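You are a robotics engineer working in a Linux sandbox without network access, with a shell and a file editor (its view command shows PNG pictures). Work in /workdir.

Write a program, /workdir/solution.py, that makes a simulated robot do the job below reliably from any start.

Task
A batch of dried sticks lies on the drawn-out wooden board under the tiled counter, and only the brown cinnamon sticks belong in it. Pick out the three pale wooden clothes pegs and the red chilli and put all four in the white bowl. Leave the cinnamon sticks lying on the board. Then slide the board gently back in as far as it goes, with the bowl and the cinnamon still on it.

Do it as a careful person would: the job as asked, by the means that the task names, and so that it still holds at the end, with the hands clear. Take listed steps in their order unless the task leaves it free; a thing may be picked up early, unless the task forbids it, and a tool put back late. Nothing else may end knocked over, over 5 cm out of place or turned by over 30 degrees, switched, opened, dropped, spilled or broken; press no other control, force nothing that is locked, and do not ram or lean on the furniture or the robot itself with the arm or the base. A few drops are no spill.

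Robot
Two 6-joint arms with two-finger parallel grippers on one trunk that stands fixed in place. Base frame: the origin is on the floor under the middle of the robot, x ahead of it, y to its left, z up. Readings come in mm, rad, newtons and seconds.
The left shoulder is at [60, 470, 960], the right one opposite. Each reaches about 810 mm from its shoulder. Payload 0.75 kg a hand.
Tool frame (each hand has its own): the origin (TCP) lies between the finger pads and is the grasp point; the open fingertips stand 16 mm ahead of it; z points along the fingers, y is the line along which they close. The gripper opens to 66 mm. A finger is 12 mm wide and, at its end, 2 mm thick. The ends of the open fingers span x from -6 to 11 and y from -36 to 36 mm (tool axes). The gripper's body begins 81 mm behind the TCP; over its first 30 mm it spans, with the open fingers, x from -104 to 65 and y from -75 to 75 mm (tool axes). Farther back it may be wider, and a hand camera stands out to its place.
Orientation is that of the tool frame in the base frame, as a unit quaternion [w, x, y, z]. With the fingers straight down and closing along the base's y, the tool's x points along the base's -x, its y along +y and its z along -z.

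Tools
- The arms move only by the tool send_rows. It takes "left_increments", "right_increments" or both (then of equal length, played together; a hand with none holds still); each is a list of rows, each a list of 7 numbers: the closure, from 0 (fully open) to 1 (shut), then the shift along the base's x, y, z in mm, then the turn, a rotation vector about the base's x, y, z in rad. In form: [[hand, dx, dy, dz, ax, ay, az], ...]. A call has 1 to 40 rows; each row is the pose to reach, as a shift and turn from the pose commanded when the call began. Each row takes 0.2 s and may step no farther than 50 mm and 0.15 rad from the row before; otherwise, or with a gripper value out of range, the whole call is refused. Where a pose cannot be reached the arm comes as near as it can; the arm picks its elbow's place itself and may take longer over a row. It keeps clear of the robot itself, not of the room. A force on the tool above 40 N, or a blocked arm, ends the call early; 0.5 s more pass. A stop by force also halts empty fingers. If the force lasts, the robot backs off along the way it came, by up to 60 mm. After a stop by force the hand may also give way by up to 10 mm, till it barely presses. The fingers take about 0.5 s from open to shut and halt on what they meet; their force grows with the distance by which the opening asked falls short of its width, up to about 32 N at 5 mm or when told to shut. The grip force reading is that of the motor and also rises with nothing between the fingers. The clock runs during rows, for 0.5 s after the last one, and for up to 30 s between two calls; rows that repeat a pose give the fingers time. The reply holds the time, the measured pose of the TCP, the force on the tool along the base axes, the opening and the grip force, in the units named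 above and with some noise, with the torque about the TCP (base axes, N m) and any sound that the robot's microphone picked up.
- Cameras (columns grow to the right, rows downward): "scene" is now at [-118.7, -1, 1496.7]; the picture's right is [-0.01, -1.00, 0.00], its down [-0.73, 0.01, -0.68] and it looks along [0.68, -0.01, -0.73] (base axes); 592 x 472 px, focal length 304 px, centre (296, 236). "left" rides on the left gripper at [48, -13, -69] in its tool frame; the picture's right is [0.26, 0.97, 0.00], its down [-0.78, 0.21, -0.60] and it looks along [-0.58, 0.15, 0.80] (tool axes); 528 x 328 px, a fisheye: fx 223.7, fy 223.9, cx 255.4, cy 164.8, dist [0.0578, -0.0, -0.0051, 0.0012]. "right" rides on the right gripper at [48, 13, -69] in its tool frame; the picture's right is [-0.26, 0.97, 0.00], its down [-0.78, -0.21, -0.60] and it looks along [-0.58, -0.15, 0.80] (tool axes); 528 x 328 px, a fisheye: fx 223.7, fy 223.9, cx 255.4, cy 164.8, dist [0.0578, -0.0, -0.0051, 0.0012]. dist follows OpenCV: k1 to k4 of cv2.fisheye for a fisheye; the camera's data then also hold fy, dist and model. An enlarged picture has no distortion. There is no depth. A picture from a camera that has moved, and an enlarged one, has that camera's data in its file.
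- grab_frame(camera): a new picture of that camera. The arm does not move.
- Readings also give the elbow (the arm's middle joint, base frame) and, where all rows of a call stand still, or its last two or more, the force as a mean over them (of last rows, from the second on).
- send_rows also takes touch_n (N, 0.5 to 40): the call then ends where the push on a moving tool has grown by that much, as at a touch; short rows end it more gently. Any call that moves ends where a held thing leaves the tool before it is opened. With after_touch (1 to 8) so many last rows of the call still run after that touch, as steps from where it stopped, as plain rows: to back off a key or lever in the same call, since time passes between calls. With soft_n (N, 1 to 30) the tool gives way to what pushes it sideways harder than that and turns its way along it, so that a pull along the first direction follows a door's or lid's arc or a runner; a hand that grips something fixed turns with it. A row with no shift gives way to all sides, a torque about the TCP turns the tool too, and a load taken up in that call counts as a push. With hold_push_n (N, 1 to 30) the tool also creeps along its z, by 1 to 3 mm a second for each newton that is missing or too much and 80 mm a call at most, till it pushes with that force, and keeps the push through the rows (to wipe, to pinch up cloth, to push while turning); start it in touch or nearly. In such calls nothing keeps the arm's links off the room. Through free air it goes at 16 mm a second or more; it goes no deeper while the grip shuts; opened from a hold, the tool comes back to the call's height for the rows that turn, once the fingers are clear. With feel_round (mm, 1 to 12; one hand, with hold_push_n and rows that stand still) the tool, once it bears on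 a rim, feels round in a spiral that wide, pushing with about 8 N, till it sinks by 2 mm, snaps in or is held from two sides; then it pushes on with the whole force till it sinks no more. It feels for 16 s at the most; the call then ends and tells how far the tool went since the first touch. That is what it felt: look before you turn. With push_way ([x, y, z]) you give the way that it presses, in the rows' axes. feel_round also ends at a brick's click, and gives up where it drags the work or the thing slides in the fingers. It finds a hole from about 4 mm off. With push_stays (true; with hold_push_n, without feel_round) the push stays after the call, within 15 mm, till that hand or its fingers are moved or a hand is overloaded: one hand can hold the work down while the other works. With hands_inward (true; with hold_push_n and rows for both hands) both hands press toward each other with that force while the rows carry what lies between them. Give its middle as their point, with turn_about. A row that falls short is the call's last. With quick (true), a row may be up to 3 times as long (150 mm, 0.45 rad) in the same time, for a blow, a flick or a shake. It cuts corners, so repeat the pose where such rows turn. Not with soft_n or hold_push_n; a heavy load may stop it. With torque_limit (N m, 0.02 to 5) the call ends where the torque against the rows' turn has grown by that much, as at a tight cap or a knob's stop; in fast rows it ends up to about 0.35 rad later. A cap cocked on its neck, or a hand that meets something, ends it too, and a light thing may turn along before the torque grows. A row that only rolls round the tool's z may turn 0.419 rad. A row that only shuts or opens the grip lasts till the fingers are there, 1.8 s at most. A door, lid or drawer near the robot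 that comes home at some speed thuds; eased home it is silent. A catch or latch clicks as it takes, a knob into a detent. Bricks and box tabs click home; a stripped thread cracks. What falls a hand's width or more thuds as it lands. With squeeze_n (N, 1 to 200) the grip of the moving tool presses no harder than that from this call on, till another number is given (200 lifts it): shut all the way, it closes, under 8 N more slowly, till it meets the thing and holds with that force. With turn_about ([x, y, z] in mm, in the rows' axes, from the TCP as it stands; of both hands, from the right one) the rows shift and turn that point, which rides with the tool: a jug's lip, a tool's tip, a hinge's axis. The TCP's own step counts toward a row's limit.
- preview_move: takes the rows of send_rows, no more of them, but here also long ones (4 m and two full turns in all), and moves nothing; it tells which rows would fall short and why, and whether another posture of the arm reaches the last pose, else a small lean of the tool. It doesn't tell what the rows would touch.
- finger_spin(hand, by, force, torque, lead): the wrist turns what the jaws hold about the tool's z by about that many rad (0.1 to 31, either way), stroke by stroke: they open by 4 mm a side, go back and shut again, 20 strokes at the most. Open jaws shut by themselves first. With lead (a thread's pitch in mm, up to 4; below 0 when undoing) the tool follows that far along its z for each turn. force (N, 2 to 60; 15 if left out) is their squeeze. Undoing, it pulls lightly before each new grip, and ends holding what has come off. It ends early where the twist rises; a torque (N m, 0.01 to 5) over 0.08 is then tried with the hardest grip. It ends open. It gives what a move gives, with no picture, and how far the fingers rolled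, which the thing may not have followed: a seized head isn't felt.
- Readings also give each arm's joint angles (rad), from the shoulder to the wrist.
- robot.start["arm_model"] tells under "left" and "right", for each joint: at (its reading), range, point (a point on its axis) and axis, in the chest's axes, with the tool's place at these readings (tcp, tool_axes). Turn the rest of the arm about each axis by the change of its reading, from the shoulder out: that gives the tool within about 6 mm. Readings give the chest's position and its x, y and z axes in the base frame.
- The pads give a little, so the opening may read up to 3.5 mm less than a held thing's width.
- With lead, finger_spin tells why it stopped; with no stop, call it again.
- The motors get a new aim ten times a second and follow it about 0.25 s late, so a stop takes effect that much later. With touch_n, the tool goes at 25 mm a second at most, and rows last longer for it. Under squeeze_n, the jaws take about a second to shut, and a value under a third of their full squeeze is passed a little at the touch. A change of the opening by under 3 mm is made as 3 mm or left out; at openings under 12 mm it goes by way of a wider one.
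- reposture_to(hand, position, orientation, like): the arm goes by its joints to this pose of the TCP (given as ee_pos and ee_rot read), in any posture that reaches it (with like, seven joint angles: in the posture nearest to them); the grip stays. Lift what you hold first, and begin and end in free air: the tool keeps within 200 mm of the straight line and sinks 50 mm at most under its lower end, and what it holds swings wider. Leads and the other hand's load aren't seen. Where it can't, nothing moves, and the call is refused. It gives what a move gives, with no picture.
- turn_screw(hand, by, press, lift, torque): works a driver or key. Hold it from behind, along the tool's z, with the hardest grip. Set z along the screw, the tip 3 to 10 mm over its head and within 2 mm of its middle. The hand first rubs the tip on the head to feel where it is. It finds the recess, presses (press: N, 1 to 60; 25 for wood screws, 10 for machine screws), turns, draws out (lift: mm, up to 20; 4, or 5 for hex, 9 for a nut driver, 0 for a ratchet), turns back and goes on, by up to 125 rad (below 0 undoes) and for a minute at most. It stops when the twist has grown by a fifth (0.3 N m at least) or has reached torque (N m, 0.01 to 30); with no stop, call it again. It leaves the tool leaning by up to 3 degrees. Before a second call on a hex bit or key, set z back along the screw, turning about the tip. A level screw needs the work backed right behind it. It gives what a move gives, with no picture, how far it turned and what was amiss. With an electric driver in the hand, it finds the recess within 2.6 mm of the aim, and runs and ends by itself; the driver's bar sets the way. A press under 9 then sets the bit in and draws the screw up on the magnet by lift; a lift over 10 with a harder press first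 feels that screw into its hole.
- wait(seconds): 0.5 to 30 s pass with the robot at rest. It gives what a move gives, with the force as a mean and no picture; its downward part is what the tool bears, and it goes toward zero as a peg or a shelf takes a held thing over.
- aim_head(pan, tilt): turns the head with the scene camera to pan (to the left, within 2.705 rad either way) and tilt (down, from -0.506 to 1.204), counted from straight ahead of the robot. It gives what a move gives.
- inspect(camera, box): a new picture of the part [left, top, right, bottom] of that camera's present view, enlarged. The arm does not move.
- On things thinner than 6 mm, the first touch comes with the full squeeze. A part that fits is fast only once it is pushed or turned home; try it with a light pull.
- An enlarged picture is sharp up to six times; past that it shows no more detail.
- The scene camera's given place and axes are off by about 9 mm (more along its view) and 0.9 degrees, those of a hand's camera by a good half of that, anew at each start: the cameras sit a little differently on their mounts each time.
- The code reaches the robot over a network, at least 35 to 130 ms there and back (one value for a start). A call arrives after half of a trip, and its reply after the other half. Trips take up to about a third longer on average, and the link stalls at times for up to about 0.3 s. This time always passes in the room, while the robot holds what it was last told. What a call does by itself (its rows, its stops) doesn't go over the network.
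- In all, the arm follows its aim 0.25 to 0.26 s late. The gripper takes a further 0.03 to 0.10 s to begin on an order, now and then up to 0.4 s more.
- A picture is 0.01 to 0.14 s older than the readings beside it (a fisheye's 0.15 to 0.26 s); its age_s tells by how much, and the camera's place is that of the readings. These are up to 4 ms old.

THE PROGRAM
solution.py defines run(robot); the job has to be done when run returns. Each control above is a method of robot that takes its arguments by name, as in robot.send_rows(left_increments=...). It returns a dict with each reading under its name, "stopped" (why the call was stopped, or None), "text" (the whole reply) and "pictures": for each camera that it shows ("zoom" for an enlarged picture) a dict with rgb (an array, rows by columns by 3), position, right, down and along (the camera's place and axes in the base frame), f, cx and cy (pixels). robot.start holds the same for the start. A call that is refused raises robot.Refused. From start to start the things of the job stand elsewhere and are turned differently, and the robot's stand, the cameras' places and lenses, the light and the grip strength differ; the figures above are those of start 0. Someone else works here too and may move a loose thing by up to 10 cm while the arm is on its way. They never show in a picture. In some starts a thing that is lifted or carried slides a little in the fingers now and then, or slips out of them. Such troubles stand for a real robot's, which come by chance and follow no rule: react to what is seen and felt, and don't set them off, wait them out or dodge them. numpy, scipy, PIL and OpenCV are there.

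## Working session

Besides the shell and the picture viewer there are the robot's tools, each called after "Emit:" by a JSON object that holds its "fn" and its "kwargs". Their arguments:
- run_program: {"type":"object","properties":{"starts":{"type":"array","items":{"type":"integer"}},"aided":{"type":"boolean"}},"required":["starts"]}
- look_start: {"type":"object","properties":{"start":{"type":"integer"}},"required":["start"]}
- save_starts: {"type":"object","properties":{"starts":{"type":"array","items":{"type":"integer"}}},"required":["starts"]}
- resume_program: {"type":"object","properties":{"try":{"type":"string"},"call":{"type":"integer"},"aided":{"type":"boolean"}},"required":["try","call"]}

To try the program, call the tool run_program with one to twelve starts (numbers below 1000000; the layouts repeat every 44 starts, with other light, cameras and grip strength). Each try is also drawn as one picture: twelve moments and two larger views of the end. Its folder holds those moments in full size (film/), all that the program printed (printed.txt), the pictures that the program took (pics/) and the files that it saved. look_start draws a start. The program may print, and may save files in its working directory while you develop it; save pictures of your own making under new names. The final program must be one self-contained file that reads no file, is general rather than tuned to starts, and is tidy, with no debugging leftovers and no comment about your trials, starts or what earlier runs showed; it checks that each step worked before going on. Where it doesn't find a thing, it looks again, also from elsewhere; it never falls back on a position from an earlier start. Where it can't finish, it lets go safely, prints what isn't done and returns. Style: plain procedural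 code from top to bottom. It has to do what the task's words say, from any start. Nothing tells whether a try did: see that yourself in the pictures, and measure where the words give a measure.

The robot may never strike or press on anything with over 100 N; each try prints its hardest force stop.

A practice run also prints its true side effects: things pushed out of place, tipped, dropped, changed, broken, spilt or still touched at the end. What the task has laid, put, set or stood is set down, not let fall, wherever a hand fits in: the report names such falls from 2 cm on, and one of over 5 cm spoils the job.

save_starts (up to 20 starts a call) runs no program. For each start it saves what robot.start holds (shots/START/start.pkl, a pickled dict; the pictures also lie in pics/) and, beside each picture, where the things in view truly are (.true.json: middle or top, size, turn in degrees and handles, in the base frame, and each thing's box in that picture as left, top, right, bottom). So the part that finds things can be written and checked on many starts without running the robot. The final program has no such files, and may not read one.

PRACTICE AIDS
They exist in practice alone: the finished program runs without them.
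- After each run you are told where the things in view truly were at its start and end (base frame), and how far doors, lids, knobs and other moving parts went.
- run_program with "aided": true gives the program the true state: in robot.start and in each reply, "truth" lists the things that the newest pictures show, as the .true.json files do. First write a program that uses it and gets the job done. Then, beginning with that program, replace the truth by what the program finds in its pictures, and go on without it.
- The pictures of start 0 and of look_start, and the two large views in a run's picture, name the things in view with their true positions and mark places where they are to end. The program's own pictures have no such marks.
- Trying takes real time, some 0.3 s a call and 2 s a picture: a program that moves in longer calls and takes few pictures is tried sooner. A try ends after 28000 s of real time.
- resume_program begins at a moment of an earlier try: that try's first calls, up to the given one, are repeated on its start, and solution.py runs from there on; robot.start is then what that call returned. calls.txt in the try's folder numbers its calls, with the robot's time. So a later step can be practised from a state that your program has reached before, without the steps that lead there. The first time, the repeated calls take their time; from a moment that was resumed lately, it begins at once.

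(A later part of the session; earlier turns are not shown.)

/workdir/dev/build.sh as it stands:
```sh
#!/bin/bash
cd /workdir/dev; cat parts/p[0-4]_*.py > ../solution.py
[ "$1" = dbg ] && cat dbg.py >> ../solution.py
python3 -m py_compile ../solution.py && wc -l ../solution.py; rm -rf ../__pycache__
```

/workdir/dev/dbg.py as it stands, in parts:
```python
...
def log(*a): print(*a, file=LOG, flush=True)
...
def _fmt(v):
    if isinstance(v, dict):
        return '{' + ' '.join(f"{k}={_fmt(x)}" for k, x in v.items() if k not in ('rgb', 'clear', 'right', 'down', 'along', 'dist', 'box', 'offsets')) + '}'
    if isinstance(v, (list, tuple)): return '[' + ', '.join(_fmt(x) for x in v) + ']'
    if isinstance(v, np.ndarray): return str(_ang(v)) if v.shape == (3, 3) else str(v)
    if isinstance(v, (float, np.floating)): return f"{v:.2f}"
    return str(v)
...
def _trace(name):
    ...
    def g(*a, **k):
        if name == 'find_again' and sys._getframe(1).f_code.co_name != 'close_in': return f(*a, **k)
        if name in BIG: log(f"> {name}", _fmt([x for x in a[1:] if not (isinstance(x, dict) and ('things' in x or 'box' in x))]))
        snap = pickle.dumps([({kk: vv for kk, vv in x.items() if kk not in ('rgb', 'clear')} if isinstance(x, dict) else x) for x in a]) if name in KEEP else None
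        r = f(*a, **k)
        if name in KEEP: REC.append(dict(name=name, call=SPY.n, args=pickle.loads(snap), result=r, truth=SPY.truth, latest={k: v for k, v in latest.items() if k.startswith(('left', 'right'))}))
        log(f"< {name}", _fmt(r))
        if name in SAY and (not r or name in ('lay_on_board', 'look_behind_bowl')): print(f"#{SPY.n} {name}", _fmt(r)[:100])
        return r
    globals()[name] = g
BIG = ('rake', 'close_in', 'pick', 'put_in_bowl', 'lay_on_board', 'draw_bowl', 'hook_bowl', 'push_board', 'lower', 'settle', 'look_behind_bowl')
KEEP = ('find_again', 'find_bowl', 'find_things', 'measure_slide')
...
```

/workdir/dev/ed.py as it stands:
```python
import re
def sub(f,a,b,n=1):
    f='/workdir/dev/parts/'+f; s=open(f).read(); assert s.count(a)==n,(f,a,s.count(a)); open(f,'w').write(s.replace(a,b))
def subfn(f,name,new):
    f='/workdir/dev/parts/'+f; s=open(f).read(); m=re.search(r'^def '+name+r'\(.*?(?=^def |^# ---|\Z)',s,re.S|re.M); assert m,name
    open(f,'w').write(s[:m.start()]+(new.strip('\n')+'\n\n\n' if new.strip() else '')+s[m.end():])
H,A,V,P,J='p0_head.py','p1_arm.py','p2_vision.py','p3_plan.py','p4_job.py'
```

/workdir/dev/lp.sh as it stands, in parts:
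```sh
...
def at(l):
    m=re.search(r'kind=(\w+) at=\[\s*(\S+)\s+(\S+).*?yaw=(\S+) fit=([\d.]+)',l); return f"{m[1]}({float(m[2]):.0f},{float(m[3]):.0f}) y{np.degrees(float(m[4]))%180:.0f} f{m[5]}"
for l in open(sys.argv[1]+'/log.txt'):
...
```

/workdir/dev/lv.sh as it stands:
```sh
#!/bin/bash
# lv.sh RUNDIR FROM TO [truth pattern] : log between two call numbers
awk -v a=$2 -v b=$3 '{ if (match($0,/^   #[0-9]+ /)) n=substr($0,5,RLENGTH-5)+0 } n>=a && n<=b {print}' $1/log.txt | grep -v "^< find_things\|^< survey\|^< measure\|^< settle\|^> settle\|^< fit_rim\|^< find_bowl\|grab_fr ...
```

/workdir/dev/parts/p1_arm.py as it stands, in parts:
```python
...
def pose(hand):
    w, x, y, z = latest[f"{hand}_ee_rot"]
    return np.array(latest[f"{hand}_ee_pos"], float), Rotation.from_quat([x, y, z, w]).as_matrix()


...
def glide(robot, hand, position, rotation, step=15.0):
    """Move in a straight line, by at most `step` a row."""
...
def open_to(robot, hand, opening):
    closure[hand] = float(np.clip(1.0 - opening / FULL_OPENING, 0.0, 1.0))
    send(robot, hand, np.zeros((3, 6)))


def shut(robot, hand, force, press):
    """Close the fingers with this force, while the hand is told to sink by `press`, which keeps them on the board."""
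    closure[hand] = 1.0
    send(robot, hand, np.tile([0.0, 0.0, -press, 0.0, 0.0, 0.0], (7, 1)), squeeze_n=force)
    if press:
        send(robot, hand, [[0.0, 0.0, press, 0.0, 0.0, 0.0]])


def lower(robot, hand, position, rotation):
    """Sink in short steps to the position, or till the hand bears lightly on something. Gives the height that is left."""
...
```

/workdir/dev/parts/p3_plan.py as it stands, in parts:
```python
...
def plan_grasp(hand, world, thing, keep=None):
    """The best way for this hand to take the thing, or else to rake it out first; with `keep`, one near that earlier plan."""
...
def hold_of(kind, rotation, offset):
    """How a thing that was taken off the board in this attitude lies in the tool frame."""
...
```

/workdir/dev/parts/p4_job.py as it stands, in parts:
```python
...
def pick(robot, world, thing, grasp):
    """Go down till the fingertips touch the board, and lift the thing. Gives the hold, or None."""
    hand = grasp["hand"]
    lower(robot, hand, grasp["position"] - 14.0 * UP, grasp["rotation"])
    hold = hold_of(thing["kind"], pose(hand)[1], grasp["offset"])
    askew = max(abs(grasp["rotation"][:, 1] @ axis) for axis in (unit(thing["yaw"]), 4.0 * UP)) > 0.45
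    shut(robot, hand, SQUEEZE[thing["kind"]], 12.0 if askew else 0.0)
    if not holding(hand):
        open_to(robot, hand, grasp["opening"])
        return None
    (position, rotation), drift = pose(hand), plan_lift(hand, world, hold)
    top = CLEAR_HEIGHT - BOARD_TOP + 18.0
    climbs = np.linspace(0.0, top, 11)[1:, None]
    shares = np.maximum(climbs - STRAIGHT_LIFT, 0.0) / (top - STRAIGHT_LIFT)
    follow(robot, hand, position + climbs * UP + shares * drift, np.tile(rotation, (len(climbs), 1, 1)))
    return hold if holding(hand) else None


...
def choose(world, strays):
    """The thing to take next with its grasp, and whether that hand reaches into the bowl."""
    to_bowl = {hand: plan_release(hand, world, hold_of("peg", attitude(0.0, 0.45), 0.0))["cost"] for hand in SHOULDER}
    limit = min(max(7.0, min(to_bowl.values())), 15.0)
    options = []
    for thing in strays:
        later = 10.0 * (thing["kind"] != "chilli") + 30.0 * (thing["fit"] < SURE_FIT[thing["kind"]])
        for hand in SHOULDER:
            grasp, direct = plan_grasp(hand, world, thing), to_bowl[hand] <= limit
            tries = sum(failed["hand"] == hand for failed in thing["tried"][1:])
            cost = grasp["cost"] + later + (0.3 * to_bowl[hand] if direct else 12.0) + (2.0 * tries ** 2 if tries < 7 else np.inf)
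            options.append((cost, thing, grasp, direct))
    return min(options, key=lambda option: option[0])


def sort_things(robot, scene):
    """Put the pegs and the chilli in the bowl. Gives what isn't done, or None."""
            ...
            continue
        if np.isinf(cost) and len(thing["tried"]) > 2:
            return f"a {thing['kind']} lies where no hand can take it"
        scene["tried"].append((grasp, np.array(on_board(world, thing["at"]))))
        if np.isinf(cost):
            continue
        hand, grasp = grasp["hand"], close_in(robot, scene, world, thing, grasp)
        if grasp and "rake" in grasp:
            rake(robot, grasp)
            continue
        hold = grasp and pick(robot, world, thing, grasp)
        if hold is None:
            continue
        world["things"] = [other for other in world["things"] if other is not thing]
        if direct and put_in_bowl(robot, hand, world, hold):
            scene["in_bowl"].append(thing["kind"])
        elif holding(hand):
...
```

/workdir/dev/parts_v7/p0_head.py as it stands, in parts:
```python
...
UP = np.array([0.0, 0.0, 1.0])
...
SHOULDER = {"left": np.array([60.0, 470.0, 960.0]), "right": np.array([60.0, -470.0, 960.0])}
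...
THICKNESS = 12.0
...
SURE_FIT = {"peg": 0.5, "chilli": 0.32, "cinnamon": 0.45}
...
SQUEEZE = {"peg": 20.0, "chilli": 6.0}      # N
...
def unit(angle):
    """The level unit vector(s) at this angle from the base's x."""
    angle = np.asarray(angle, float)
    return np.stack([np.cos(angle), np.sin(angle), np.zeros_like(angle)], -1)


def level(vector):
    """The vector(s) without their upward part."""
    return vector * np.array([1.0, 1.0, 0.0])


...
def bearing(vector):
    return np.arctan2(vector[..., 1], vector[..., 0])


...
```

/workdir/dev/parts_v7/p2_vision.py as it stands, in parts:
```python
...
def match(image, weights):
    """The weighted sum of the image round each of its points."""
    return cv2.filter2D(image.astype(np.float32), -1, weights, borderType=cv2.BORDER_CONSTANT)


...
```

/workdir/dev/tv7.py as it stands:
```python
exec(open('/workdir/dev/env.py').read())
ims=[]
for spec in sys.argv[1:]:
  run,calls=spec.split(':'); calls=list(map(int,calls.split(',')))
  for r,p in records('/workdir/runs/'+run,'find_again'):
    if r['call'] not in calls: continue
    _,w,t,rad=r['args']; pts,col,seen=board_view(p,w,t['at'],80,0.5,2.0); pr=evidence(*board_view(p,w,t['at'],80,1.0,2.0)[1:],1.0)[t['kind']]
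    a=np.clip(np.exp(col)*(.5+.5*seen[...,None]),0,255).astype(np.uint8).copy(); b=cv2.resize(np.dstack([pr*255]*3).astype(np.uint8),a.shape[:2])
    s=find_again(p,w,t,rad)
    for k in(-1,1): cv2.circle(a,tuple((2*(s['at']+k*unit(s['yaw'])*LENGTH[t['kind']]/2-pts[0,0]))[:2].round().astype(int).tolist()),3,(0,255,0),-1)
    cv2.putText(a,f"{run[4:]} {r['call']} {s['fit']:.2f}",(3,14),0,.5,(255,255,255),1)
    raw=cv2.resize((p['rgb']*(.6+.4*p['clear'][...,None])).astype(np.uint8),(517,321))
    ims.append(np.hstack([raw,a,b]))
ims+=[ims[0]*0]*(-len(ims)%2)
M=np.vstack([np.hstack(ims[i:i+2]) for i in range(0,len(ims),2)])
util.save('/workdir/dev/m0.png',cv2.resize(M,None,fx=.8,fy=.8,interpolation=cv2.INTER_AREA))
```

```bash
cd /workdir/dev; python3 - <<'EOF'
from ed import *
subfn(J,'rake','''
def touch_down(robot, thing, plan, dodge):
    """Set the fingertips on the board as planned. Where one comes down on the thing instead, move ahead by `dodge`."""
    hand, rotation = plan["hand"], plan["rotation"]
    ahead = unit(bearing(-rotation[:, 0]))
    # A thing that was missed before most likely lies farther off than it looks.
    position = plan["position"] + 5.0 * min(len(thing["tried"]), 3) * ahead
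    if lower(robot, hand, position - 14.0 * UP, rotation) > 14.0 + 0.7 * THICKNESS and dodge:
        glide(robot, hand, pose(hand)[0] + 14.0 * UP + dodge * ahead, rotation)
        lower(robot, hand, position + dodge * ahead - 14.0 * UP, rotation)


def rake(robot, thing, plan):
    """Set the shut fingertips down just beyond the thing, and draw it nearer."""
    hand = plan["hand"]
    open_to(robot, hand, 0.0)
    touch_down(robot, thing, plan, 10.0)
    glide(robot, hand, level(plan["position"] + plan["rake"]) + pose(hand)[0][2] * UP, plan["rotation"], step=6.0)
''')
sub(J,'''    hand = grasp["hand"]
    lower(robot, hand, grasp["position"] - 14.0 * UP, grasp["rotation"])
    hold = hold_of(thing["kind"], pose(hand)[1], grasp["offset"])
    askew = max(abs(grasp["rotation"][:, 1] @ axis) for axis in (unit(thing["yaw"]), 4.0 * UP)) > 0.45
    shut(robot, hand, SQUEEZE[thing["kind"]], 12.0 if askew else 0.0)
''','''    hand, closing = grasp["hand"], grasp["rotation"][:, 1]
    askew, rolled = abs(closing @ unit(thing["yaw"])) > 0.45, abs(closing[2]) > 0.1
    touch_down(robot, thing, grasp, -12.0 * askew)
    hold = hold_of(thing["kind"], pose(hand)[1], grasp["offset"])
    shut(robot, hand, SQUEEZE[thing["kind"]], 12.0 * rolled)
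''')
sub(J,"rake(robot, grasp)","rake(robot, thing, grasp)")
sub(J,'''    for thing in strays:
        later = 10.0 * (thing["kind"] != "chilli") + 30.0 * (thing["fit"] < SURE_FIT[thing["kind"]])
        for hand in SHOULDER:
            grasp, direct = plan_grasp(hand, world, thing), to_bowl[hand] <= limit
            tries = sum(failed["hand"] == hand for failed in thing["tried"][1:])
            cost = grasp["cost"] + later + (0.3 * to_bowl[hand] if direct else 12.0) + (2.0 * tries ** 2 if tries < 7 else np.inf)
            options.append((cost, thing, grasp, direct))
''','''    for thing in strays:
        ways = []
        for hand in SHOULDER:
            grasp, direct = plan_grasp(hand, world, thing), to_bowl[hand] <= limit
            tries = sum(failed["hand"] == hand for failed in thing["tried"][1:])
            detour = 3.0 * ("rake" in grasp) + (0.3 * to_bowl[hand] if direct else 5.0)
            ways.append((grasp["cost"] + detour + (2.0 * tries ** 2 if tries < 7 else np.inf), grasp, direct))
        cost, grasp, direct = min(ways, key=lambda way: way[0])
        later = 7.0 * (not direct) + 10.0 * (thing["kind"] != "chilli") + 30.0 * (thing["fit"] < SURE_FIT[thing["kind"]])
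        options.append((cost + later, thing, grasp, direct))
''')
sub(A,'''    """Close the fingers with this force, while the hand is told to sink by `press`, which keeps them on the board."""''',
      '''    """Close the fingers with this force. Meanwhile the hand is told to sink by `press`, to keep them on the board."""''')
EOF
sed -i "s/BIG = ('rake', /BIG = ('touch_down', 'rake', /" dbg.py; sed -i 's/^for _n in BIG + (\(.*\)'"'shut', "'/for _n in BIG + (\1/' dbg.py
python3 - <<'EOF'
s=open('/workdir/dev/dbg.py').read()
s=s.replace("        log(f\"< {name}\", _fmt(r))\n","        log(f\"< {name}\", _fmt(r))\n        if name == 'lower': pass\n") if False else s
print([l for l in s.split('\n') if l.startswith(('for _n','BIG'))])
EOF
./build.sh dbg; cat t_seq.py | head -30
```

```text
["BIG = ('touch_down', 'rake', 'close_in', 'pick', 'put_in_bowl', 'lay_on_board', 'draw_bowl', 'hook_bowl', 'push_board', 'lower', 'settle', 'look_behind_bowl')", "for _n in BIG + ('find_board', 'survey', 'find_again', 'find_bowl', 'find_things', 'measure_slide', 'plan_relay', 'plan_draw', 'plan_hook', 'sight_bowl', 'fit_rim', 'plan_push', 'choose', 'plan_lift', 'judge_sag'): _trace(_n)"]
1409 ../solution.py
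exec(open('/workdir/dev/tp.py').read().split("if __name__")[0])
def gaps(w,t,g):
    st=[o for o in w['things'] if o['kind']=='cinnamon']
    R=g['rotation']; ax=np.cross(R[:,1],UP); ax/=norm(ax)
    a0=unit(t['yaw']); a0=a0*np.sign(a0@ax); skew=np.arctan2(np.cross(a0,ax)[2],a0@ax)
    pt=t['at']+g['offset']*a0; h=(LENGTH[t['kind']]-THICKNESS)/2
    s=np.linspace(-h,h,9)-g['offset']
    sw=[min(from_thing(o,pt+s[:,None]*unit(bearing(a0)+k*skew)).min() for o in st)-6 for k in (0,.5,1)]
    f=carried(gripper_points(g['opening'])[0][:48],g['position'],R)
    return np.degrees(skew),sw[0],min(sw),min(from_thing(o,f).min() for o in st)
W=seen_worlds()
for s in map(int,sys.argv[1:] or W):
    w=W[s]; o=[]
    for t in w['things']: t['fit']=1; t['tried']=[]
    while True:
        strays=[t for t in w['things'] if t['kind']!='cinnamon']
        if not strays: break
        c,t,g,d=choose(w,strays)
        if np.isinf(c): o.append('INF'); break
        sk,g0,g1,gf=gaps(w,t,g)
        flag=g['cost']>3 or g1<12 or gf<12 or not d
        o.append(f"{t['kind'][0]}{g['hand'][0]}"+('' if d else ' RELAY')+(f" c{g['cost']:.1f} {ang(g['rotation'])[1:]} sk{sk:.0f} op{g['opening']:.0f} off{g['offset']:.0f} gap{g0:.0f}>{g1:.0f} f{gf:.0f}" if flag else ''))
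        w['things']=[x for x in w['things'] if x is not t]; w['in_bowl'].append(t['kind'])
    print(s,' | '.join(o),flush=True)
```

```bash
cd /workdir/dev; sed -i "s/o.append(f\"{t\['kind'\]\[0\]}{g\['hand'\]\[0\]}\"+/o.append(f\"{t['kind'][0]}{g['hand'][0]}\"+(' RAKE' if 'rake' in g else '')+/" t_seq.py; (python3 t_seq.py $(seq 0 21) > /tmp/a.txt &  python3 t_seq.py $(seq 22 43) > /tmp/b.txt; wait); cat /tmp/a.txt /tmp/b.txt | sed -e 's/ gap[0-9]*>[2-9][0-9]* f[2-9][0-9]*//g' -e 's/ gap[0-9]*>1[0-9][0-9] f[0-9]*//g' -e 's/ c0\.[0-9] ([0-9]*, 0) sk-\?[0-9]* op46 off-\?[0-9]*//g' | cut -c1-220
```

```text
0 cl | pl | pl | pr RELAY c1.2 (45, 0) sk12 op46 off-11
1 cr | pr c5.7 (34, 8) sk35 op46 off0 gap35>13 f16 | pl RELAY | pl RELAY c3.9 (45, 0) sk45 op58 off0
2 cl | pl | pl | pr RELAY
3 cr | pr | pl | pr c3.6 (45, 8) sk24 op46 off0
4 cl | pl | pl | pr RELAY gap98>95 f128
5 cr | pr c3.2 (40, 0) sk35 op46 off11 gap27>27 f13 | pl | pl
6 cl | pl | pl | pr c3.5 (28, 8) sk24 op46 off11 gap35>26 f13
7 cl | pl | pl | pl
8 cr | pr | pl | pl
9 cl | pl | pl | pr RAKE RELAY c3.6 (52, 0) sk-36 op46 off-32 gap78>65 f122
10 cl | pl | pl | pr
11 cr | pr | pl | pl
12 cl | pl | pl | pr RELAY c4.2 (45, 0) sk-45 op58 off0 gap104>84 f116
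13 cr | pr | pl | pl
14 cl | pl | pl | pr
15 cl | pl | pl | pr
16 cl | pl | pl | pr
17 cl | pl | pl | pr
18 cl | pl | pl | pr
19 cl | pl | pl | pr RELAY
20 cr | pr | pr | pl c3.4 (45, 0) sk35 op58 off11
21 cl | pl | pl
22 cl | pl | pl | pr RELAY gap95>95 f133
23 cl | pl | pl | pr c20.2 (34, 15) sk35 op58 off22
24 cl | pr | pl | pl
25 cr | pl | pl | pr c4.5 (28, 8) sk24 op46 off11 gap37>27 f15
26 cl RELAY | pr | pl RELAY | pr c12.5 (40, 8) sk45 op46 off11 gap35>16 f15
27 cl | pl | pl | pr
28 cl | pl | pl | pr
29 cr | pr | pl | pr
30 cl | pl | pl | pr c4.3 (45, 0) sk45 op58 off0
31 cl | pl | pl | pr RELAY c5.7 (45, 0) sk45 op58 off0
32 cl | pl | pl | pr
33 cl | pl | pl | pr c6.1 (40, 0) sk45 op58 off22 gap34>34 f13
34 cl | pl | pl | pr gap11>11 f52
35 cl | pl | pl | pr RELAY
36 cl | pl | pl | pr RELAY c1.2 (45, 0) sk-12 op46 off-11 gap83>82 f133
37 cl | pl | pl | pr
38 cl | pl | pl
39 cl | pl | pl | pr RELAY c4.5 (45, 0) sk-24 op58 off-22 gap87>86 f142
40 cl | pl | pl | pr RELAY c1.8 (45, 0) sk24 op58 off0
41 cl | pr | pr | pl
42 cl | pl | pl | pr
43 cl | pl | pl | pr
```

Emit:
{"fn": "run_program", "kwargs": {"starts": [221,265,309,155,199,158,202,232,165,163,162,157], "aided": true}}

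```text
start 221: the program ran to its end; ended at 552 s after 322 calls; force stops 0; side effects: none; picture: runs/036_start221/film.png
truly, at the start (base frame, mm): dried chilli middle [487.0, 46.0, 806.0], turned 46.0 degrees; soup bowl middle [615.0, -48.0, 830.0], turned 54.0 degrees; dolly peg middle [501.0, 117.0, 805.0], turned -38.0 degrees; dolly peg middle [593.0, 91.0, 805.0], turned 49.0 degrees; dolly peg middle [706.0, -169.0, 805.0], turned -45.0 degrees; pull-out board middle [763.0, 179.0, 786.0], slid to 200.0 (shut 0.0, open 200.0)
truly, at the end (base frame, mm): dried chilli middle [805.0, 138.0, 810.0], turned 33.0 degrees; soup bowl middle [803.0, 137.0, 830.0], turned 51.0 degrees; dolly peg middle [804.0, 137.0, 822.0], turned -142.0 degrees; dolly peg middle [798.0, 131.0, 833.0], turned 36.0 degrees; dolly peg middle [806.0, 141.0, 844.0], turned -145.0 degrees; pull-out board middle [974.0, 390.0, 786.0], slid to -98.0 (shut 0.0, open 200.0)
truly, parts that move: pull-out board slides from 0 (shut) to 200 (open) mm: 200 at the start, -98 to 200 on the way, -98 at the end
#13 close_in None
#92 lay_on_board None
#150 lay_on_board None
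#185 close_in None
#189 close_in None
#206 stopped in row 1 (right hand): the held thing left the tool; the commanded pose is now the
#207 pick None
#226 pick None
#235 look_behind_bowl [{kind=peg at=[ 658.1 -150.7  806. ] yaw=-1.07 fit=0.45 tried=[]}]
The board is in as far as the bowl allows, about 21 mm short of its own stop.
calls 322 clock 552.0 real 1758

start 265: the program ran to its end; ended at 436 s after 279 calls; force stops 1, the hardest at 40 N; side effects: none; picture: runs/036_start265/film.png
truly, at the start (base frame, mm): dried chilli middle [487.0, 46.0, 806.0], turned 46.0 degrees; soup bowl middle [615.0, -48.0, 830.0], turned 54.0 degrees; dolly peg middle [501.0, 117.0, 805.0], turned -38.0 degrees; dolly peg middle [593.0, 91.0, 805.0], turned 49.0 degrees; dolly peg middle [706.0, -169.0, 805.0], turned -45.0 degrees; pull-out board middle [763.0, 179.0, 786.0], slid to 200.0 (shut 0.0, open 200.0)
truly, at the end (base frame, mm): dried chilli middle [809.0, 139.0, 810.0], turned 35.0 degrees; soup bowl middle [807.0, 138.0, 830.0], turned 52.0 degrees; dolly peg middle [801.0, 135.0, 833.0], turned -141.0 degrees; dolly peg middle [797.0, 134.0, 844.0], turned 36.0 degrees; dolly peg middle [808.0, 137.0, 822.0], turned 34.0 degrees; pull-out board middle [977.0, 393.0, 786.0], slid to -101.9 (shut 0.0, open 200.0)
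truly, parts that move: pull-out board slides from 0 (shut) to 200 (open) mm: 200 at the start, -101.9 to 200 on the way, -101.9 at the end
#124 lay_on_board None
#184 lay_on_board None
#190 close_in None
#262 stopped in row 4 (left hand): the force on the tool passed its limit at 40 N (the readings
The board is in as far as the bowl allows, about 18 mm short of its own stop.
calls 279 clock 436.2 real 1343

start 309: the program ran to its end; ended at 399 s after 253 calls; force stops 0; side effects: none; picture: runs/036_start309/film.png
truly, at the start (base frame, mm): dried chilli middle [487.0, 46.0, 806.0], turned 46.0 degrees; soup bowl middle [615.0, -48.0, 830.0], turned 54.0 degrees; dolly peg middle [501.0, 117.0, 805.0], turned -38.0 degrees; dolly peg middle [593.0, 91.0, 805.0], turned 49.0 degrees; dolly peg middle [706.0, -169.0, 805.0], turned -45.0 degrees; pull-out board middle [763.0, 179.0, 786.0], slid to 200.0 (shut 0.0, open 200.0)
truly, at the end (base frame, mm): dried chilli middle [800.0, 145.0, 810.0], turned 42.0 degrees; soup bowl middle [799.0, 142.0, 830.0], turned 60.0 degrees; dolly peg middle [798.0, 145.0, 822.0], turned -143.0 degrees; dolly peg middle [792.0, 138.0, 833.0], turned 37.0 degrees; dolly peg middle [793.0, 137.0, 844.0], turned 37.0 degrees; pull-out board middle [977.0, 393.0, 786.0], slid to -101.9 (shut 0.0, open 200.0)
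truly, parts that move: pull-out board slides from 0 (shut) to 200 (open) mm: 200 at the start, -101.9 to 200 on the way, -101.9 at the end
#82 lay_on_board None
#142 lay_on_board None
The board is in as far as the bowl allows, about 17 mm short of its own stop.
calls 253 clock 398.8 real 1331

start 155: the program ran to its end; ended at 339 s after 209 calls; force stops 0; side effects: peg was dropped, not set down; dolly peg was let fall 9 cm into its place; picture: runs/036_start155/film.png
truly, at the start (base frame, mm): dried chilli middle [437.0, 40.0, 806.0], turned -45.0 degrees; soup bowl middle [560.0, -20.0, 830.0], turned -45.0 degrees; dolly peg middle [461.0, 93.0, 805.0], turned -45.0 degrees; dolly peg middle [625.0, 93.0, 805.0], turned 145.0 degrees; dolly peg middle [654.0, -138.0, 805.0], turned -50.0 degrees; pull-out board middle [763.0, 179.0, 786.0], slid to 200.0 (shut 0.0, open 200.0)
truly, at the end (base frame, mm): dried chilli middle [754.0, 185.0, 810.0], turned -30.0 degrees; soup bowl middle [753.0, 184.0, 830.0], turned -43.0 degrees; dolly peg middle [755.0, 186.0, 822.0], turned -24.0 degrees; dolly peg middle [749.0, 173.0, 822.0], turned 154.0 degrees; dolly peg middle [736.0, 154.0, 851.0], turned 29.0 degrees; pull-out board middle [990.0, 406.0, 786.0], slid to -120.0 (shut 0.0, open 200.0)
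truly, parts that move: pull-out board slides from 0 (shut) to 200 (open) mm: 200 at the start, -120 to 200 on the way, -120 at the end
#133 stopped in row 12 (right hand): the held thing left the tool; the commanded pose is now th
#133 put_in_bowl False
#145 look_behind_bowl []
#157 look_behind_bowl []
Only 3 things were laid in the bowl, but no other peg or chilli is to be seen on the board.
calls 209 clock 339.2 real 1128

start 199: the program ran to its end; ended at 412 s after 280 calls; force stops 0; side effects: none; picture: runs/036_start199/film.png
truly, at the start (base frame, mm): dried chilli middle [437.0, 40.0, 806.0], turned -45.0 degrees; soup bowl middle [560.0, -20.0, 830.0], turned -45.0 degrees; dolly peg middle [461.0, 93.0, 805.0], turned -45.0 degrees; dolly peg middle [625.0, 93.0, 805.0], turned 145.0 degrees; dolly peg middle [654.0, -138.0, 805.0], turned -50.0 degrees; pull-out board middle [763.0, 179.0, 786.0], slid to 200.0 (shut 0.0, open 200.0); cinnamon stick middle [673.0, -119.0, 804.0], turned -45.0 degrees
truly, at the end (base frame, mm): dried chilli middle [755.0, 183.0, 810.0], turned -41.0 degrees; soup bowl middle [753.0, 183.0, 830.0], turned -44.0 degrees; dolly peg middle [754.0, 185.0, 822.0], turned -39.0 degrees; dolly peg middle [748.0, 182.0, 833.0], turned 140.0 degrees; dolly peg middle [744.0, 177.0, 841.0], turned 47.0 degrees; pull-out board middle [990.0, 406.0, 786.0], slid to -120.0 (shut 0.0, open 200.0)
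truly, parts that move: pull-out board slides from 0 (shut) to 200 (open) mm: 200 at the start, -120 to 200 on the way, -120 at the end
calls 280 clock 412.4 real 1261

start 158: the program ran to its end; ended at 351 s after 230 calls; force stops 0; side effects: none; picture: runs/036_start158/film.png
truly, at the start (base frame, mm): dried chilli middle [507.0, 45.0, 806.0], turned -38.0 degrees; soup bowl middle [610.0, -52.0, 830.0], turned -41.0 degrees; dolly peg middle [439.0, 111.0, 805.0], turned 9.0 degrees; dolly peg middle [554.0, 170.0, 805.0], turned 154.0 degrees; dolly peg middle [701.0, -163.0, 805.0], turned -45.0 degrees; pull-out board middle [763.0, 179.0, 786.0], slid to 200.0 (shut 0.0, open 200.0)
truly, at the end (base frame, mm): soup bowl middle [801.0, 142.0, 830.0], turned -46.0 degrees; dolly peg middle [803.0, 140.0, 822.0], turned 29.0 degrees; dolly peg middle [803.0, 137.0, 833.0], turned 27.0 degrees; dolly peg middle [796.0, 150.0, 823.0], turned 29.0 degrees; pull-out board middle [983.0, 399.0, 786.0], slid to -110.0 (shut 0.0, open 200.0)
truly, parts that move: pull-out board slides from 0 (shut) to 200 (open) mm: 200 at the start, -110 to 200 on the way, -110 at the end
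#113 lay_on_board None
calls 230 clock 351.3 real 1129

start 202: the program ran to its end; ended at 421 s after 251 calls; force stops 0; side effects: none; picture: runs/036_start202/film.png
truly, at the start (base frame, mm): dried chilli middle [507.0, 45.0, 806.0], turned -38.0 degrees; soup bowl middle [610.0, -52.0, 830.0], turned -41.0 degrees; dolly peg middle [439.0, 111.0, 805.0], turned 9.0 degrees; dolly peg middle [554.0, 170.0, 805.0], turned 154.0 degrees; dolly peg middle [701.0, -163.0, 805.0], turned -45.0 degrees; pull-out board middle [763.0, 179.0, 786.0], slid to 200.0 (shut 0.0, open 200.0)
truly, at the end (base frame, mm): soup bowl middle [806.0, 140.0, 830.0], turned -44.0 degrees; dolly peg middle [810.0, 136.0, 822.0], turned 40.0 degrees; dolly peg middle [815.0, 124.0, 826.0], turned 37.0 degrees; dolly peg middle [795.0, 147.0, 823.0], turned 42.0 degrees; pull-out board middle [982.0, 398.0, 786.0], slid to -109.2 (shut 0.0, open 200.0)
truly, parts that move: pull-out board slides from 0 (shut) to 200 (open) mm: 200 at the start, -109.2 to 200 on the way, -109.2 at the end
#32 close_in None
#125 lay_on_board None
Not done: the bowl is no longer seen on the board.
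calls 251 clock 421.4 real 1222

start 232: the program ran to its end; ended at 494 s after 309 calls; force stops 0; side effects: dried chilli was let fall 3 cm into its place; picture: runs/036_start232/film.png
truly, at the start (base frame, mm): dried chilli middle [527.0, 49.0, 806.0], turned -147.0 degrees; soup bowl middle [682.0, 102.0, 830.0], turned -45.0 degrees; dolly peg middle [583.0, 215.0, 805.0], turned -45.0 degrees; dolly peg middle [618.0, 250.0, 805.0], turned -45.0 degrees; dolly peg middle [670.0, -64.0, 805.0], turned 98.0 degrees; pull-out board middle [728.0, 144.0, 786.0], slid to 200.0 (shut 0.0, open 200.0)
truly, at the end (base frame, mm): soup bowl middle [713.0, 131.0, 830.0], turned -55.0 degrees; dolly peg middle [708.0, 123.0, 822.0], turned -37.0 degrees; dolly peg middle [719.0, 140.0, 822.0], turned -37.0 degrees; dolly peg middle [709.0, 135.0, 831.0], turned 144.0 degrees; pull-out board middle [945.0, 361.0, 786.0], slid to -106.7 (shut 0.0, open 200.0)
truly, parts that move: pull-out board slides from 0 (shut) to 200 (open) mm: 200 at the start, -106.7 to 200 on the way, -106.7 at the end
#79 pick None
#93 pick None
#156 lay_on_board None
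#173 put_in_bowl False
#184 lay_on_board None
The board is in as far as the bowl allows, about 14 mm short of its own stop.
calls 309 clock 494.1 real 1521

start 165: the program ran to its end; ended at 285 s after 194 calls; force stops 0; side effects: none; picture: runs/036_start165/film.png
truly, at the start (base frame, mm): dried chilli middle [412.0, 118.0, 806.0], turned -45.0 degrees; soup bowl middle [535.0, 59.0, 830.0], turned -45.0 degrees; dolly peg middle [436.0, 172.0, 805.0], turned -45.0 degrees; dolly peg middle [533.0, 200.0, 805.0], turned 44.0 degrees; dolly peg middle [638.0, -102.0, 805.0], turned 130.0 degrees; pull-out board middle [763.0, 180.0, 786.0], slid to 200.0 (shut 0.0, open 200.0); cinnamon stick middle [648.0, -40.0, 804.0], turned -45.0 degrees
truly, at the end (base frame, mm): dried chilli middle [716.0, 224.0, 810.0], turned -60.0 degrees; soup bowl middle [716.0, 225.0, 830.0], turned -61.0 degrees; dolly peg middle [712.0, 223.0, 823.0], turned -61.0 degrees; dolly peg middle [702.0, 224.0, 832.0], turned 119.0 degrees; dolly peg middle [709.0, 214.0, 843.0], turned -151.0 degrees; pull-out board middle [961.0, 377.0, 786.0], slid to -79.3 (shut 0.0, open 200.0)
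truly, parts that move: pull-out board slides from 0 (shut) to 200 (open) mm: 200 at the start, -79.3 to 200 on the way, -79.3 at the end
The board is in as far as the bowl allows, about 38 mm short of its own stop.
calls 194 clock 285.3 real 983

start 163: the program ran to its end; ended at 363 s after 234 calls; force stops 0; side effects: none; picture: runs/036_start163/film.png
truly, at the start (base frame, mm): dried chilli middle [493.0, 98.0, 806.0], turned 166.0 degrees; soup bowl middle [628.0, 48.0, 830.0], turned -45.0 degrees; dolly peg middle [535.0, 148.0, 805.0], turned -60.0 degrees; dolly peg middle [564.0, 197.0, 805.0], turned -45.0 degrees; dolly peg middle [666.0, -133.0, 805.0], turned -56.0 degrees; pull-out board middle [763.0, 179.0, 786.0], slid to 200.0 (shut 0.0, open 200.0)
truly, at the end (base frame, mm): dried chilli middle [747.0, 177.0, 810.0], turned 147.0 degrees; soup bowl middle [754.0, 185.0, 830.0], turned -43.0 degrees; dolly peg middle [744.0, 175.0, 824.0], turned -42.0 degrees; dolly peg middle [737.0, 167.0, 828.0], turned -42.0 degrees; dolly peg middle [755.0, 181.0, 830.0], turned 48.0 degrees; pull-out board middle [923.0, 339.0, 786.0], slid to -25.4 (shut 0.0, open 200.0)
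truly, parts that move: pull-out board slides from 0 (shut) to 200 (open) mm: 200 at the start, -25.4 to 200 on the way, -25.4 at the end
The board is in as far as the bowl allows, about 90 mm short of its own stop.
calls 234 clock 362.8 real 1078

start 162: the program ran to its end; ended at 280 s after 179 calls; force stops 0; side effects: dried chilli was let fall 2 cm into its place; picture: runs/036_start162/film.png
truly, at the start (base frame, mm): dried chilli middle [466.0, 88.0, 806.0], turned -138.0 degrees; soup bowl middle [596.0, 22.0, 830.0], turned 43.0 degrees; dolly peg middle [525.0, 223.0, 805.0], turned 164.0 degrees; dolly peg middle [598.0, 231.0, 805.0], turned -45.0 degrees; dolly peg middle [684.0, -148.0, 805.0], turned 136.0 degrees; pull-out board middle [763.0, 179.0, 786.0], slid to 200.0 (shut 0.0, open 200.0)
truly, at the end (base frame, mm): dried chilli middle [758.0, 175.0, 810.0], turned 122.0 degrees; soup bowl middle [763.0, 178.0, 830.0], turned 29.0 degrees; dolly peg middle [758.0, 176.0, 822.0], turned 118.0 degrees; dolly peg middle [754.0, 183.0, 833.0], turned -57.0 degrees; dolly peg middle [755.0, 170.0, 843.0], turned -162.0 degrees; pull-out board middle [949.0, 365.0, 786.0], slid to -62.7 (shut 0.0, open 200.0)
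truly, parts that move: pull-out board slides from 0 (shut) to 200 (open) mm: 200 at the start, -62.7 to 200 on the way, -62.7 at the end
The board is in as far as the bowl allows, about 54 mm short of its own stop.
calls 179 clock 279.8 real 866

start 157: the program ran to its end; ended at 303 s after 199 calls; force stops 0; side effects: dolly peg was let fall 2 cm into its place; picture: runs/036_start157/film.png
truly, at the start (base frame, mm): dried chilli middle [428.0, 80.0, 806.0], turned -159.0 degrees; soup bowl middle [566.0, -14.0, 830.0], turned -45.0 degrees; dolly peg middle [558.0, 163.0, 805.0], turned 135.0 degrees; dolly peg middle [496.0, 107.0, 805.0], turned -61.0 degrees; dolly peg middle [643.0, -148.0, 805.0], turned -45.0 degrees; pull-out board middle [763.0, 179.0, 786.0], slid to 200.0 (shut 0.0, open 200.0); cinnamon stick middle [679.0, -113.0, 804.0], turned -45.0 degrees
truly, at the end (base frame, mm): dried chilli middle [767.0, 178.0, 810.0], turned -142.0 degrees; soup bowl middle [764.0, 179.0, 830.0], turned -50.0 degrees; dolly peg middle [761.0, 176.0, 822.0], turned 136.0 degrees; dolly peg middle [770.0, 186.0, 823.0], turned -43.0 degrees; dolly peg middle [762.0, 172.0, 833.0], turned 37.0 degrees; pull-out board middle [983.0, 399.0, 786.0], slid to -110.5 (shut 0.0, open 200.0)
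truly, parts that move: pull-out board slides from 0 (shut) to 200 (open) mm: 200 at the start, -110.5 to 200 on the way, -110.5 at the end
calls 199 clock 302.8 real 956
```

```bash
cd /workdir; sed -i 's/    if l.startswith(.< choose.): print(f"#{n} TRUE",t); print/    if l.startswith("< choose") and "kind=" in l: print(f"#{n} TRUE",t); print/; s/y{np.degrees(float(m\[4\]))%180:.0f} f{m\[5\]}"/y{np.degrees(float(m[4]))%180:.0f} f{m[5]}" if m else "?"/' dev/lp.sh; dev/lp.sh runs/036_start155 100; W=150 dev/lv.sh runs/036_start155 122 133 | grep -v TRUTH; echo; dev/lp.sh runs/036_start221 175; echo;  dev/lp.sh runs/036_start232 60; grep "^< find_bowl" runs/036_start202/log.txt | tail -7
```

```text
      #113 hook_bowl True
#117 TRUE b(527,-42)y137 p(655,-137)y130
    choose peg(663,-143) y130 f0.75 r (-16, 34, 15) w58 o22 c19.05 direct
      sag -6.65   peg(660,-144) y126 f0.81   peg(663,-148) y126 f0.84   peg(666,-148) y126 f0.74
      close_in r (-19, 34, 15) w58 o22 c19.51
      #132 pick  low 0
      #133 put_in_bowl False
 #122 t194 r n4 d[ 25.6 -7.6 -29.5] a[ 0.1 0. -0.1] -> [ 663. -162.5 851.8] F[-21.8 -13.3 2.1] op58.0 g0.0 
< find_again {kind=peg at=[ 665.7 -148.4 806. ] yaw=-0.94 fit=0.74}
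< close_in {hand=right position=[ 674.7 -159.7 823. ] rotation=(-19, 34, 15) opening=58.00 offset=21.60 cost=19.51}
> pick [{kind=peg at=[ 664.6 -146.9 806. ] yaw=-0.94 fit=0.75 tried=[]}, {hand=right position=[ 674.7 -159.7 823. ] rotation=(-19, 34, 15) opening=58.
> touch_down [{kind=peg at=[ 664.6 -146.9 806. ] yaw=-0.94 fit=0.75 tried=[]}, {hand=right position=[ 674.7 -159.7 823. ] rotation=(-19, 34, 15) openi
> lower [right, [ 674.7 -159.7 809. ], (-19, 34, 15)]
 #124 t196 r n4 d[ 11.7 2.8 -12. ] a[-0.1 0. 0.4] -> [ 675. -158.6 839.5] F[-26.1 -15.8 1.3] op58.0 g0.0 
 #125 t197 r n4 d[ -0.3 -1.1 -12. ] a[-0.4 0.3 0.3] -> [ 674.6 -159.9 828.3] F[-23.7 -15.5 2.8] op58.0 g0.0 
 #126 t198 r n3 d[ 0.1 0.2 -7.7] a[ 0.3 -0.2 -0.2] -> [ 676.5 -159.2 825. ] F[5.8 3.7 4.4] op58.0 g0.0 
 #127 t200 r n3 d[-1.8 -0.5 -6.4] a[ 0.1 0.4 -0.2] -> [ 676.7 -159.6 823.3] F[-0.8 -0.4 9.2] op58.0 g0.1 
 #128 t201 r n2 d[ 0. 0. -5.7] a[-0.1 0.5 0.2] -> [ 677.6 -159. 823. ] F[-22.7 -13.7 10.1] op58.0 g0.1 
 #129 t201 r n1 d[ 0. 0. 10.1] a[0. 0. 0.] -> [ 676.4 -159.3 823.1] F[-14.5 -8.6 4.4] op57.6 g0.1 
< lower 14.08
< touch_down None
 #130 t204 r n7 d[ 0. 0. -12.] a[0. 0. 0.] -> [ 677.2 -157.4 819.1] F[-12.2 -7.3 7.1] op11.2 g15.4 
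 #131 t205 r n1 d[ 0. 0. 12.] a[0. 0. 0.] -> [ 675.9 -158.1 818.8] F[7.7 5.9 1.8] op11.1 g19.7 
< plan_lift [-49. 41.1 0. ]
 #132 t207 r n11 d[-49. 41.1 124. ] a[0. 0. 0.] -> [ 625.6 -121.8 912.3] F[ 0.9 0.1 -7.7] op11.1 g18.9 
< pick {kind=peg middle=[16.2 0.9 1.3] axis=[-0.8 0. 0.6] ends=[[ 48.6 0.9 -20.4]
 [-16.2 0.9 23. ]]}
> put_in_bowl [right, {kind=peg middle=[16.2 0.9 1.3] axis=[-0.8 0. 0.6] ends=[[ 48.6 0.9 -20.4]
 [-16.2 0.9 23. ]]}]
 #133 t211 r n13 d[-134.8 42.7 47.1] a[-12.2 -5.9 61. ] -> [498.5 -76.1 971.5] F[-7.6 -5.5 -2.7] op0.0 g11.9 stopped in row 12 (right hand): the held 
< put_in_bowl False

      #181 put_in_bowl True
#183 TRUE b(593,-73)y51 p(707,-169)y135
    choose peg(402,75) y102 f0.30 r (102, 28, 0) w46 o0 c0.03 direct
      sag 4.50   peg(374,44) y105 f0.00
      close_in None
#187 TRUE b(593,-73)y51 p(707,-169)y135
    choose peg(401,79) y100 f0.28 r (100, 28, 0) w46 o0 c0.03 direct
      sag 4.50   peg(373,48) y104 f0.00
      close_in None
#191 TRUE b(593,-73)y51 p(707,-169)y135
    choose peg(694,-168) y133 f0.45 r (-2, 34, 8) w46 o22 c16.80 direct
      sag -6.18   peg(707,-180) y134 f0.90   peg(719,-190) y134 f0.65   peg(704,-172) y136 f0.49
      close_in r (1, 40, 15) w46 o22 c18.88
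      #207 pick FAIL low -14
#210 TRUE b(593,-73)y51 p(657,-149)y122
    choose peg(671,-184) y150 f0.28 r (14, 34, 8) w46 o22 c10.99 direct
      sag 0.06   peg(653,-169) y127 f0.63   peg(670,-188) y120 f0.53   peg(676,-194) y120 f0.38
      close_in r (-25, 20, 15) w46 o22 c15.45
      #226 pick FAIL low -15
#235 TRUE b(600,-65)y51 p(660,-140)y117
    choose peg(658,-151) y119 f0.45 r (74, 45, 0) w58 o-22 c7.47 direct
      sag 0.75   peg(649,-146) y120 f0.71   peg(651,-150) y120 f0.71   peg(647,-147) y124 f0.49   peg(651,-146) y119 f0.58   peg(652,-148) y120 f0.64
      close_in r (85, 45, -8) w46 o-11 c6.81
      #260 pick  low -1
      #276 put_in_bowl True

      #65 put_in_bowl True
#68 TRUE b(682,102)y135 p(618,250)y135 p(670,-64)y98
    choose peg(629,248) y135 f0.74 l (-33, 34, 0) w46 o0 c0.76 direct
      sag 8.21   peg(634,252) y135 f0.89   peg(632,253) y135 f0.88   peg(630,255) y135 f0.87
      close_in l (-33, 34, 0) w46 o0 c0.81
      #79 pick FAIL low 20
#82 TRUE b(682,102)y135 p(618,250)y135 p(670,-64)y98
    choose peg(632,252) y135 f0.75 l (-33, 34, 0) w46 o0 c0.79 direct
      sag 9.26   peg(633,252) y135 f0.88   peg(632,252) y135 f0.89   peg(629,255) y135 f0.88
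      close_in l (-33, 34, 0) w46 o0 c0.79
      #93 pick FAIL low 20
#96 TRUE b(682,102)y135 p(618,250)y135 p(670,-64)y98
    choose peg(632,252) y135 f0.76 l (-21, 28, 0) w58 o0 c0.95 direct
      sag 7.99   peg(631,249) y135 f0.87   peg(630,251) y135 f0.85   peg(628,252) y135 f0.87
      close_in l (-21, 28, 0) w58 o0 c0.96
      #109 pick  low 6
      #123 put_in_bowl True
#126 TRUE b(682,102)y135 p(670,-64)y98
    choose peg(680,-65) y97 f0.73 r (48, 52, 0) w46 o22 rake=[-37.4 -41.7 -0. ] c3.12 relay
      sag -0.94   peg(654,-63) y94 f0.81   peg(647,-71) y94 f0.72   peg(652,-86) y95 f0.67   peg(652,-72) y96 f0.68
      close_in r (61, 45, 0) w58 o0 c2.87
      #143 pick  low -2
      #156 lay_on_board None
#158 TRUE b(682,102)y135 p(501,-4)y100
    choose peg(510,-4) y98 f0.78 l (-82, 28, 0) w46 o0 c0.03 direct
      sag 2.10   peg(513,-31) y99 f0.92   peg(515,-31) y100 f0.91   peg(513,-18) y100 f0.90
      close_in l (-80, 34, 0) w46 o0 c0.12
      #171 pick  low 8
      #173 put_in_bowl False
      #184 lay_on_board None
#186 TRUE b(682,102)y135 p(505,56)y79
    choose peg(516,56) y78 f0.82 l (-90, 20, 0) w46 o0 c0.23 direct
      sag 0.43   peg(513,36) y78 f0.92   peg(514,35) y78 f0.93   peg(512,36) y78 f0.91
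      close_in l (-90, 20, 0) w46 o0 c0.25
      #198 pick  low 5
      #212 put_in_bowl True
      #237 hook_bowl True
      #260 hook_bowl True
< find_bowl [[597.4 -65.  861. ], 0.79]
< find_bowl [[597.4 -64.9 861. ], 0.79]
< find_bowl [[597.5 -64.9 861. ], 0.79]
< find_bowl [[819.  154.3 861. ], 0.41]
< find_bowl [[818.  154.2 861. ], 0.41]
< find_bowl [[788.  152.9 861. ], 0.28]
< find_bowl [[778.  125.8 861. ], 0.16]
```

```bash
cd /workdir; cat > dev/t_sag2.py <<'EOF'
import re,glob,sys,numpy as np
D=[];F=[]
for run in sorted(glob.glob('runs/03[0-9]_*')):
    try: L=open(run+'/log.txt').read().split('\n')
    except: continue
    cur=None;sag=None
    for l in L:
        if l.startswith('> close_in'): sag=None
        if l.startswith('< judge_sag'): sag=float(l.split()[-1])
        m=re.match(r'> pick \[\{kind=(\w+) at=\[\s*(\S+)\s+(\S+).*?yaw=(\S+).*\{hand=(\w+) position=\[\s*(\S+)\s+(\S+)\s+(\S+?)\s*\] rotation=\((.*?)\) opening',l)
        if m and sag is not None:
            h,p,r=map(int,m[9].split(',')); sh=np.array([60,470 if m[5]=='left' else -470]); at=np.array([float(m[6]),float(m[7])])
            w=at-200*np.sin(np.radians(p))*np.array([np.cos(np.radians(h)),np.sin(np.radians(h))])-sh
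            cur=[sag,None,p,np.hypot(np.hypot(*w),816+200*np.cos(np.radians(p))-960),m[5]=='left',int(run.split('start')[1])]
        if l.startswith('< lower') and cur: cur[1]=float(l.split()[-1])-14
        if l.startswith('< pick') and cur:
            if 'None' not in l: D.append(cur)
            cur=None
        m=re.match(r'< find_bowl .*, (\S+)\]$',l)
        if m: F.append(float(m[1]))
D=np.array(D,float); print(len(D),'corr',np.corrcoef(D[:,0],D[:,1])[0,1],'low mean/sd',D[:,1].mean(),D[:,1].std(),'low-sag sd',(D[:,1]-D[:,0]).std())
for a,b in((-20,-6),(-6,-3),(-3,0),(0,3),(3,6),(6,9),(9,30)):
    for name,S in(('all',D),('p>=40',D[D[:,2]>=40])):
        s=S[(S[:,0]>=a)&(S[:,0]<b)]; print(name,a,b,len(s),s[:,1].mean().round(1) if len(s) else '',s[:,1].std().round(1) if len(s) else '',end='   |   ')
    print()
X=np.c_[np.ones(len(D)),D[:,0],D[:,2]-30,D[:,3]-540,D[:,4]]; c=np.linalg.lstsq(X,D[:,1],rcond=None)[0]; print(c.round(3),(D[:,1]-X@c).std())
print(np.percentile(F,[0,1,2,5,10,50]))
EOF
python3 dev/t_sag2.py; W=150 dev/lv.sh runs/036_start232 73 80 | grep -v TRUTH; grep -h "^< find_bowl" runs/03[0-6]_*/log.txt | awk -F', ' '{v=$2+0; if (v<0.5) print}' | sort -t, -k2 | head -30 | tr '\n' ' '
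```

```text
188 corr 0.7539894455435678 low mean/sd 2.5347872340425535 4.106123146613625 low-sag sd 3.4026151268138265
all -20 -6 29 -2.0 2.6   |   p>=40 -20 -6 12 -1.3 2.2   |   
all -6 -3 28 0.9 2.1   |   p>=40 -6 -3 7 2.0 1.8   |   
all -3 0 43 1.0 3.1   |   p>=40 -3 0 11 -0.3 4.1   |   
all 0 3 39 3.9 2.8   |   p>=40 0 3 10 4.0 4.6   |   
all 3 6 25 4.6 2.4   |   p>=40 3 6 11 4.7 3.5   |   
all 6 9 14 6.9 1.8   |   p>=40 6 9 4 8.2 2.6   |   
all 9 30 10 10.3 3.2   |   p>=40 9 30 7 12.4 0.8   |   
[ 2.236e+00  5.920e-01  2.500e-02 -2.000e-03  5.100e-01] 2.690680019035936
[0.14 0.23 0.25 0.29 0.33 0.76]
 #73 t119 l n4 d[ 14.4 -9.5 -29.6] a[-0.1 0.1 -0.3] -> [617.6 263.8 845.9] F[-15.8 4.8 3.7] op46.2 g0.1 
< find_again {kind=peg at=[629.6 254.6 806. ] yaw=-0.79 fit=0.87}
< close_in {hand=left position=[625.6 258.1 816.1] rotation=(-33, 34, 0) opening=46.00 offset=0.00 cost=0.81}
> pick [{kind=peg at=[632.1 252.2 806. ] yaw=-0.79 fit=0.74 tried=[]}, {hand=left position=[625.6 258.1 816.1] rotation=(-33, 34, 0) opening=46.00 off
> touch_down [{kind=peg at=[632.1 252.2 806. ] yaw=-0.79 fit=0.74 tried=[]}, {hand=left position=[625.6 258.1 816.1] rotation=(-33, 34, 0) opening=46.
> lower [left, [625.6 258.1 802.1], (-33, 34, 0)]
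 #75 t121 l n4 d[ 8. -5.7 -12. ] a[-0.2 0.2 0.2] -> [627.4 256. 837. ] F[-22. 5.7 5.6] op46.2 g0.1 
 #76 t123 l n4 d[ -1.8 2.1 -12. ] a[0.1 0.5 0.2] -> [629.6 254.3 837.4] F[-6.4 0.4 12.2] op46.2 g0.1 
 #77 t123 l n1 d[ 0. 0. 12.4] a[0. 0. 0.] -> [627.9 255.3 836.4] F[-9.4 1.6 2.6] op46.2 g0.0 
< lower 34.34
< touch_down None
 #78 t127 l n7 d[ 0. 0. -0.] a[0. 0. 0.] -> [627.9 254.9 837.5] F[-0.8 -1.7 4.6] op0.0 g18.5 
 #79 t128 l n3 d[0. 0. 0.] a[0. 0. 0.] -> [627.7 255.3 837. ] F[ 1.6 -1.4 2. ] op46.5 g0.0 
< pick None
 #80 t130 l n8 d[-18.7 7.1 100.2] a[0. 0. 0.] -> [606.7 263.6 913.3] F[ 2.1 -1.3 -8.3] op46.5 g0.0 
< find_bowl [[495.7 -85.3 861. ], 0.14] < find_bowl [[778.  125.8 861. ], 0.16] < find_bowl [[612.1 -49.5 861. ], 0.20] < find_bowl [[558.5 -74.4 861. ], 0.21] < find_bowl [[689.5 116.9 861. ], 0.21] < find_bowl [[577.8 -46.6 861. ], 0.22] < find_bowl [[684.  120.9 861. ], 0.22] < find_bowl [[684.5 120.7 861. ], 0.22] < find_bowl [[546.8  -5.  861. ], 0.23] < find_bowl [[553.8  -7.1 861. ], 0.23] < find_bowl [[557.5 -35.4 861. ], 0.23] < find_bowl [[563.1 -10.3 861. ], 0.23] < find_bowl [[566.9 -31.9 861. ], 0.23] < find_bowl [[571.4 -70.4 861. ], 0.23] < find_bowl [[608. -56. 861.], 0.23] < find_bowl [[680.  120.6 861. ], 0.23] < find_bowl [[684.  121.3 861. ], 0.23] < find_bowl [[685.  119.9 861. ], 0.23] < find_bowl [[ 488.3 -102.8  861. ], 0.24] < find_bowl [[568.6 -39.6 861. ], 0.24] < find_bowl [[570.6 -46.4 861. ], 0.24] < find_bowl [[577.1 -72.6 861. ], 0.24] < find_bowl [[583.1 -34.3 861. ], 0.24] < find_bowl [[603.4 -61.6 861. ], 0.24] < find_bowl [[619.4 -62.3 861. ], 0.24] < find_bowl [[684.6 121.4 861. ], 0.24] < find_bowl [[684.9 120.1 861. ], 0.24] < find_bowl [[561.1 -33.  861. ], 0.25] < find_bowl [[568.1 -37.6 861. ], 0.25] < find_bowl [[573.6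 -33.  861. ], 0.25] 
```

```bash
cd /workdir; python3 dev/tv7.py 036_start232:70,72,74,102 2>&1 | tail -3; grep -n "grab_frame" runs/036_start232/log.txt | sed -n 10,24p | awk '{print $2}' | tr '\n' ' '
```

```text
#52 #55 #70 #72 #74 #84 #86 #88 #98 #100 #102 #111 #114 #128 #130 
```

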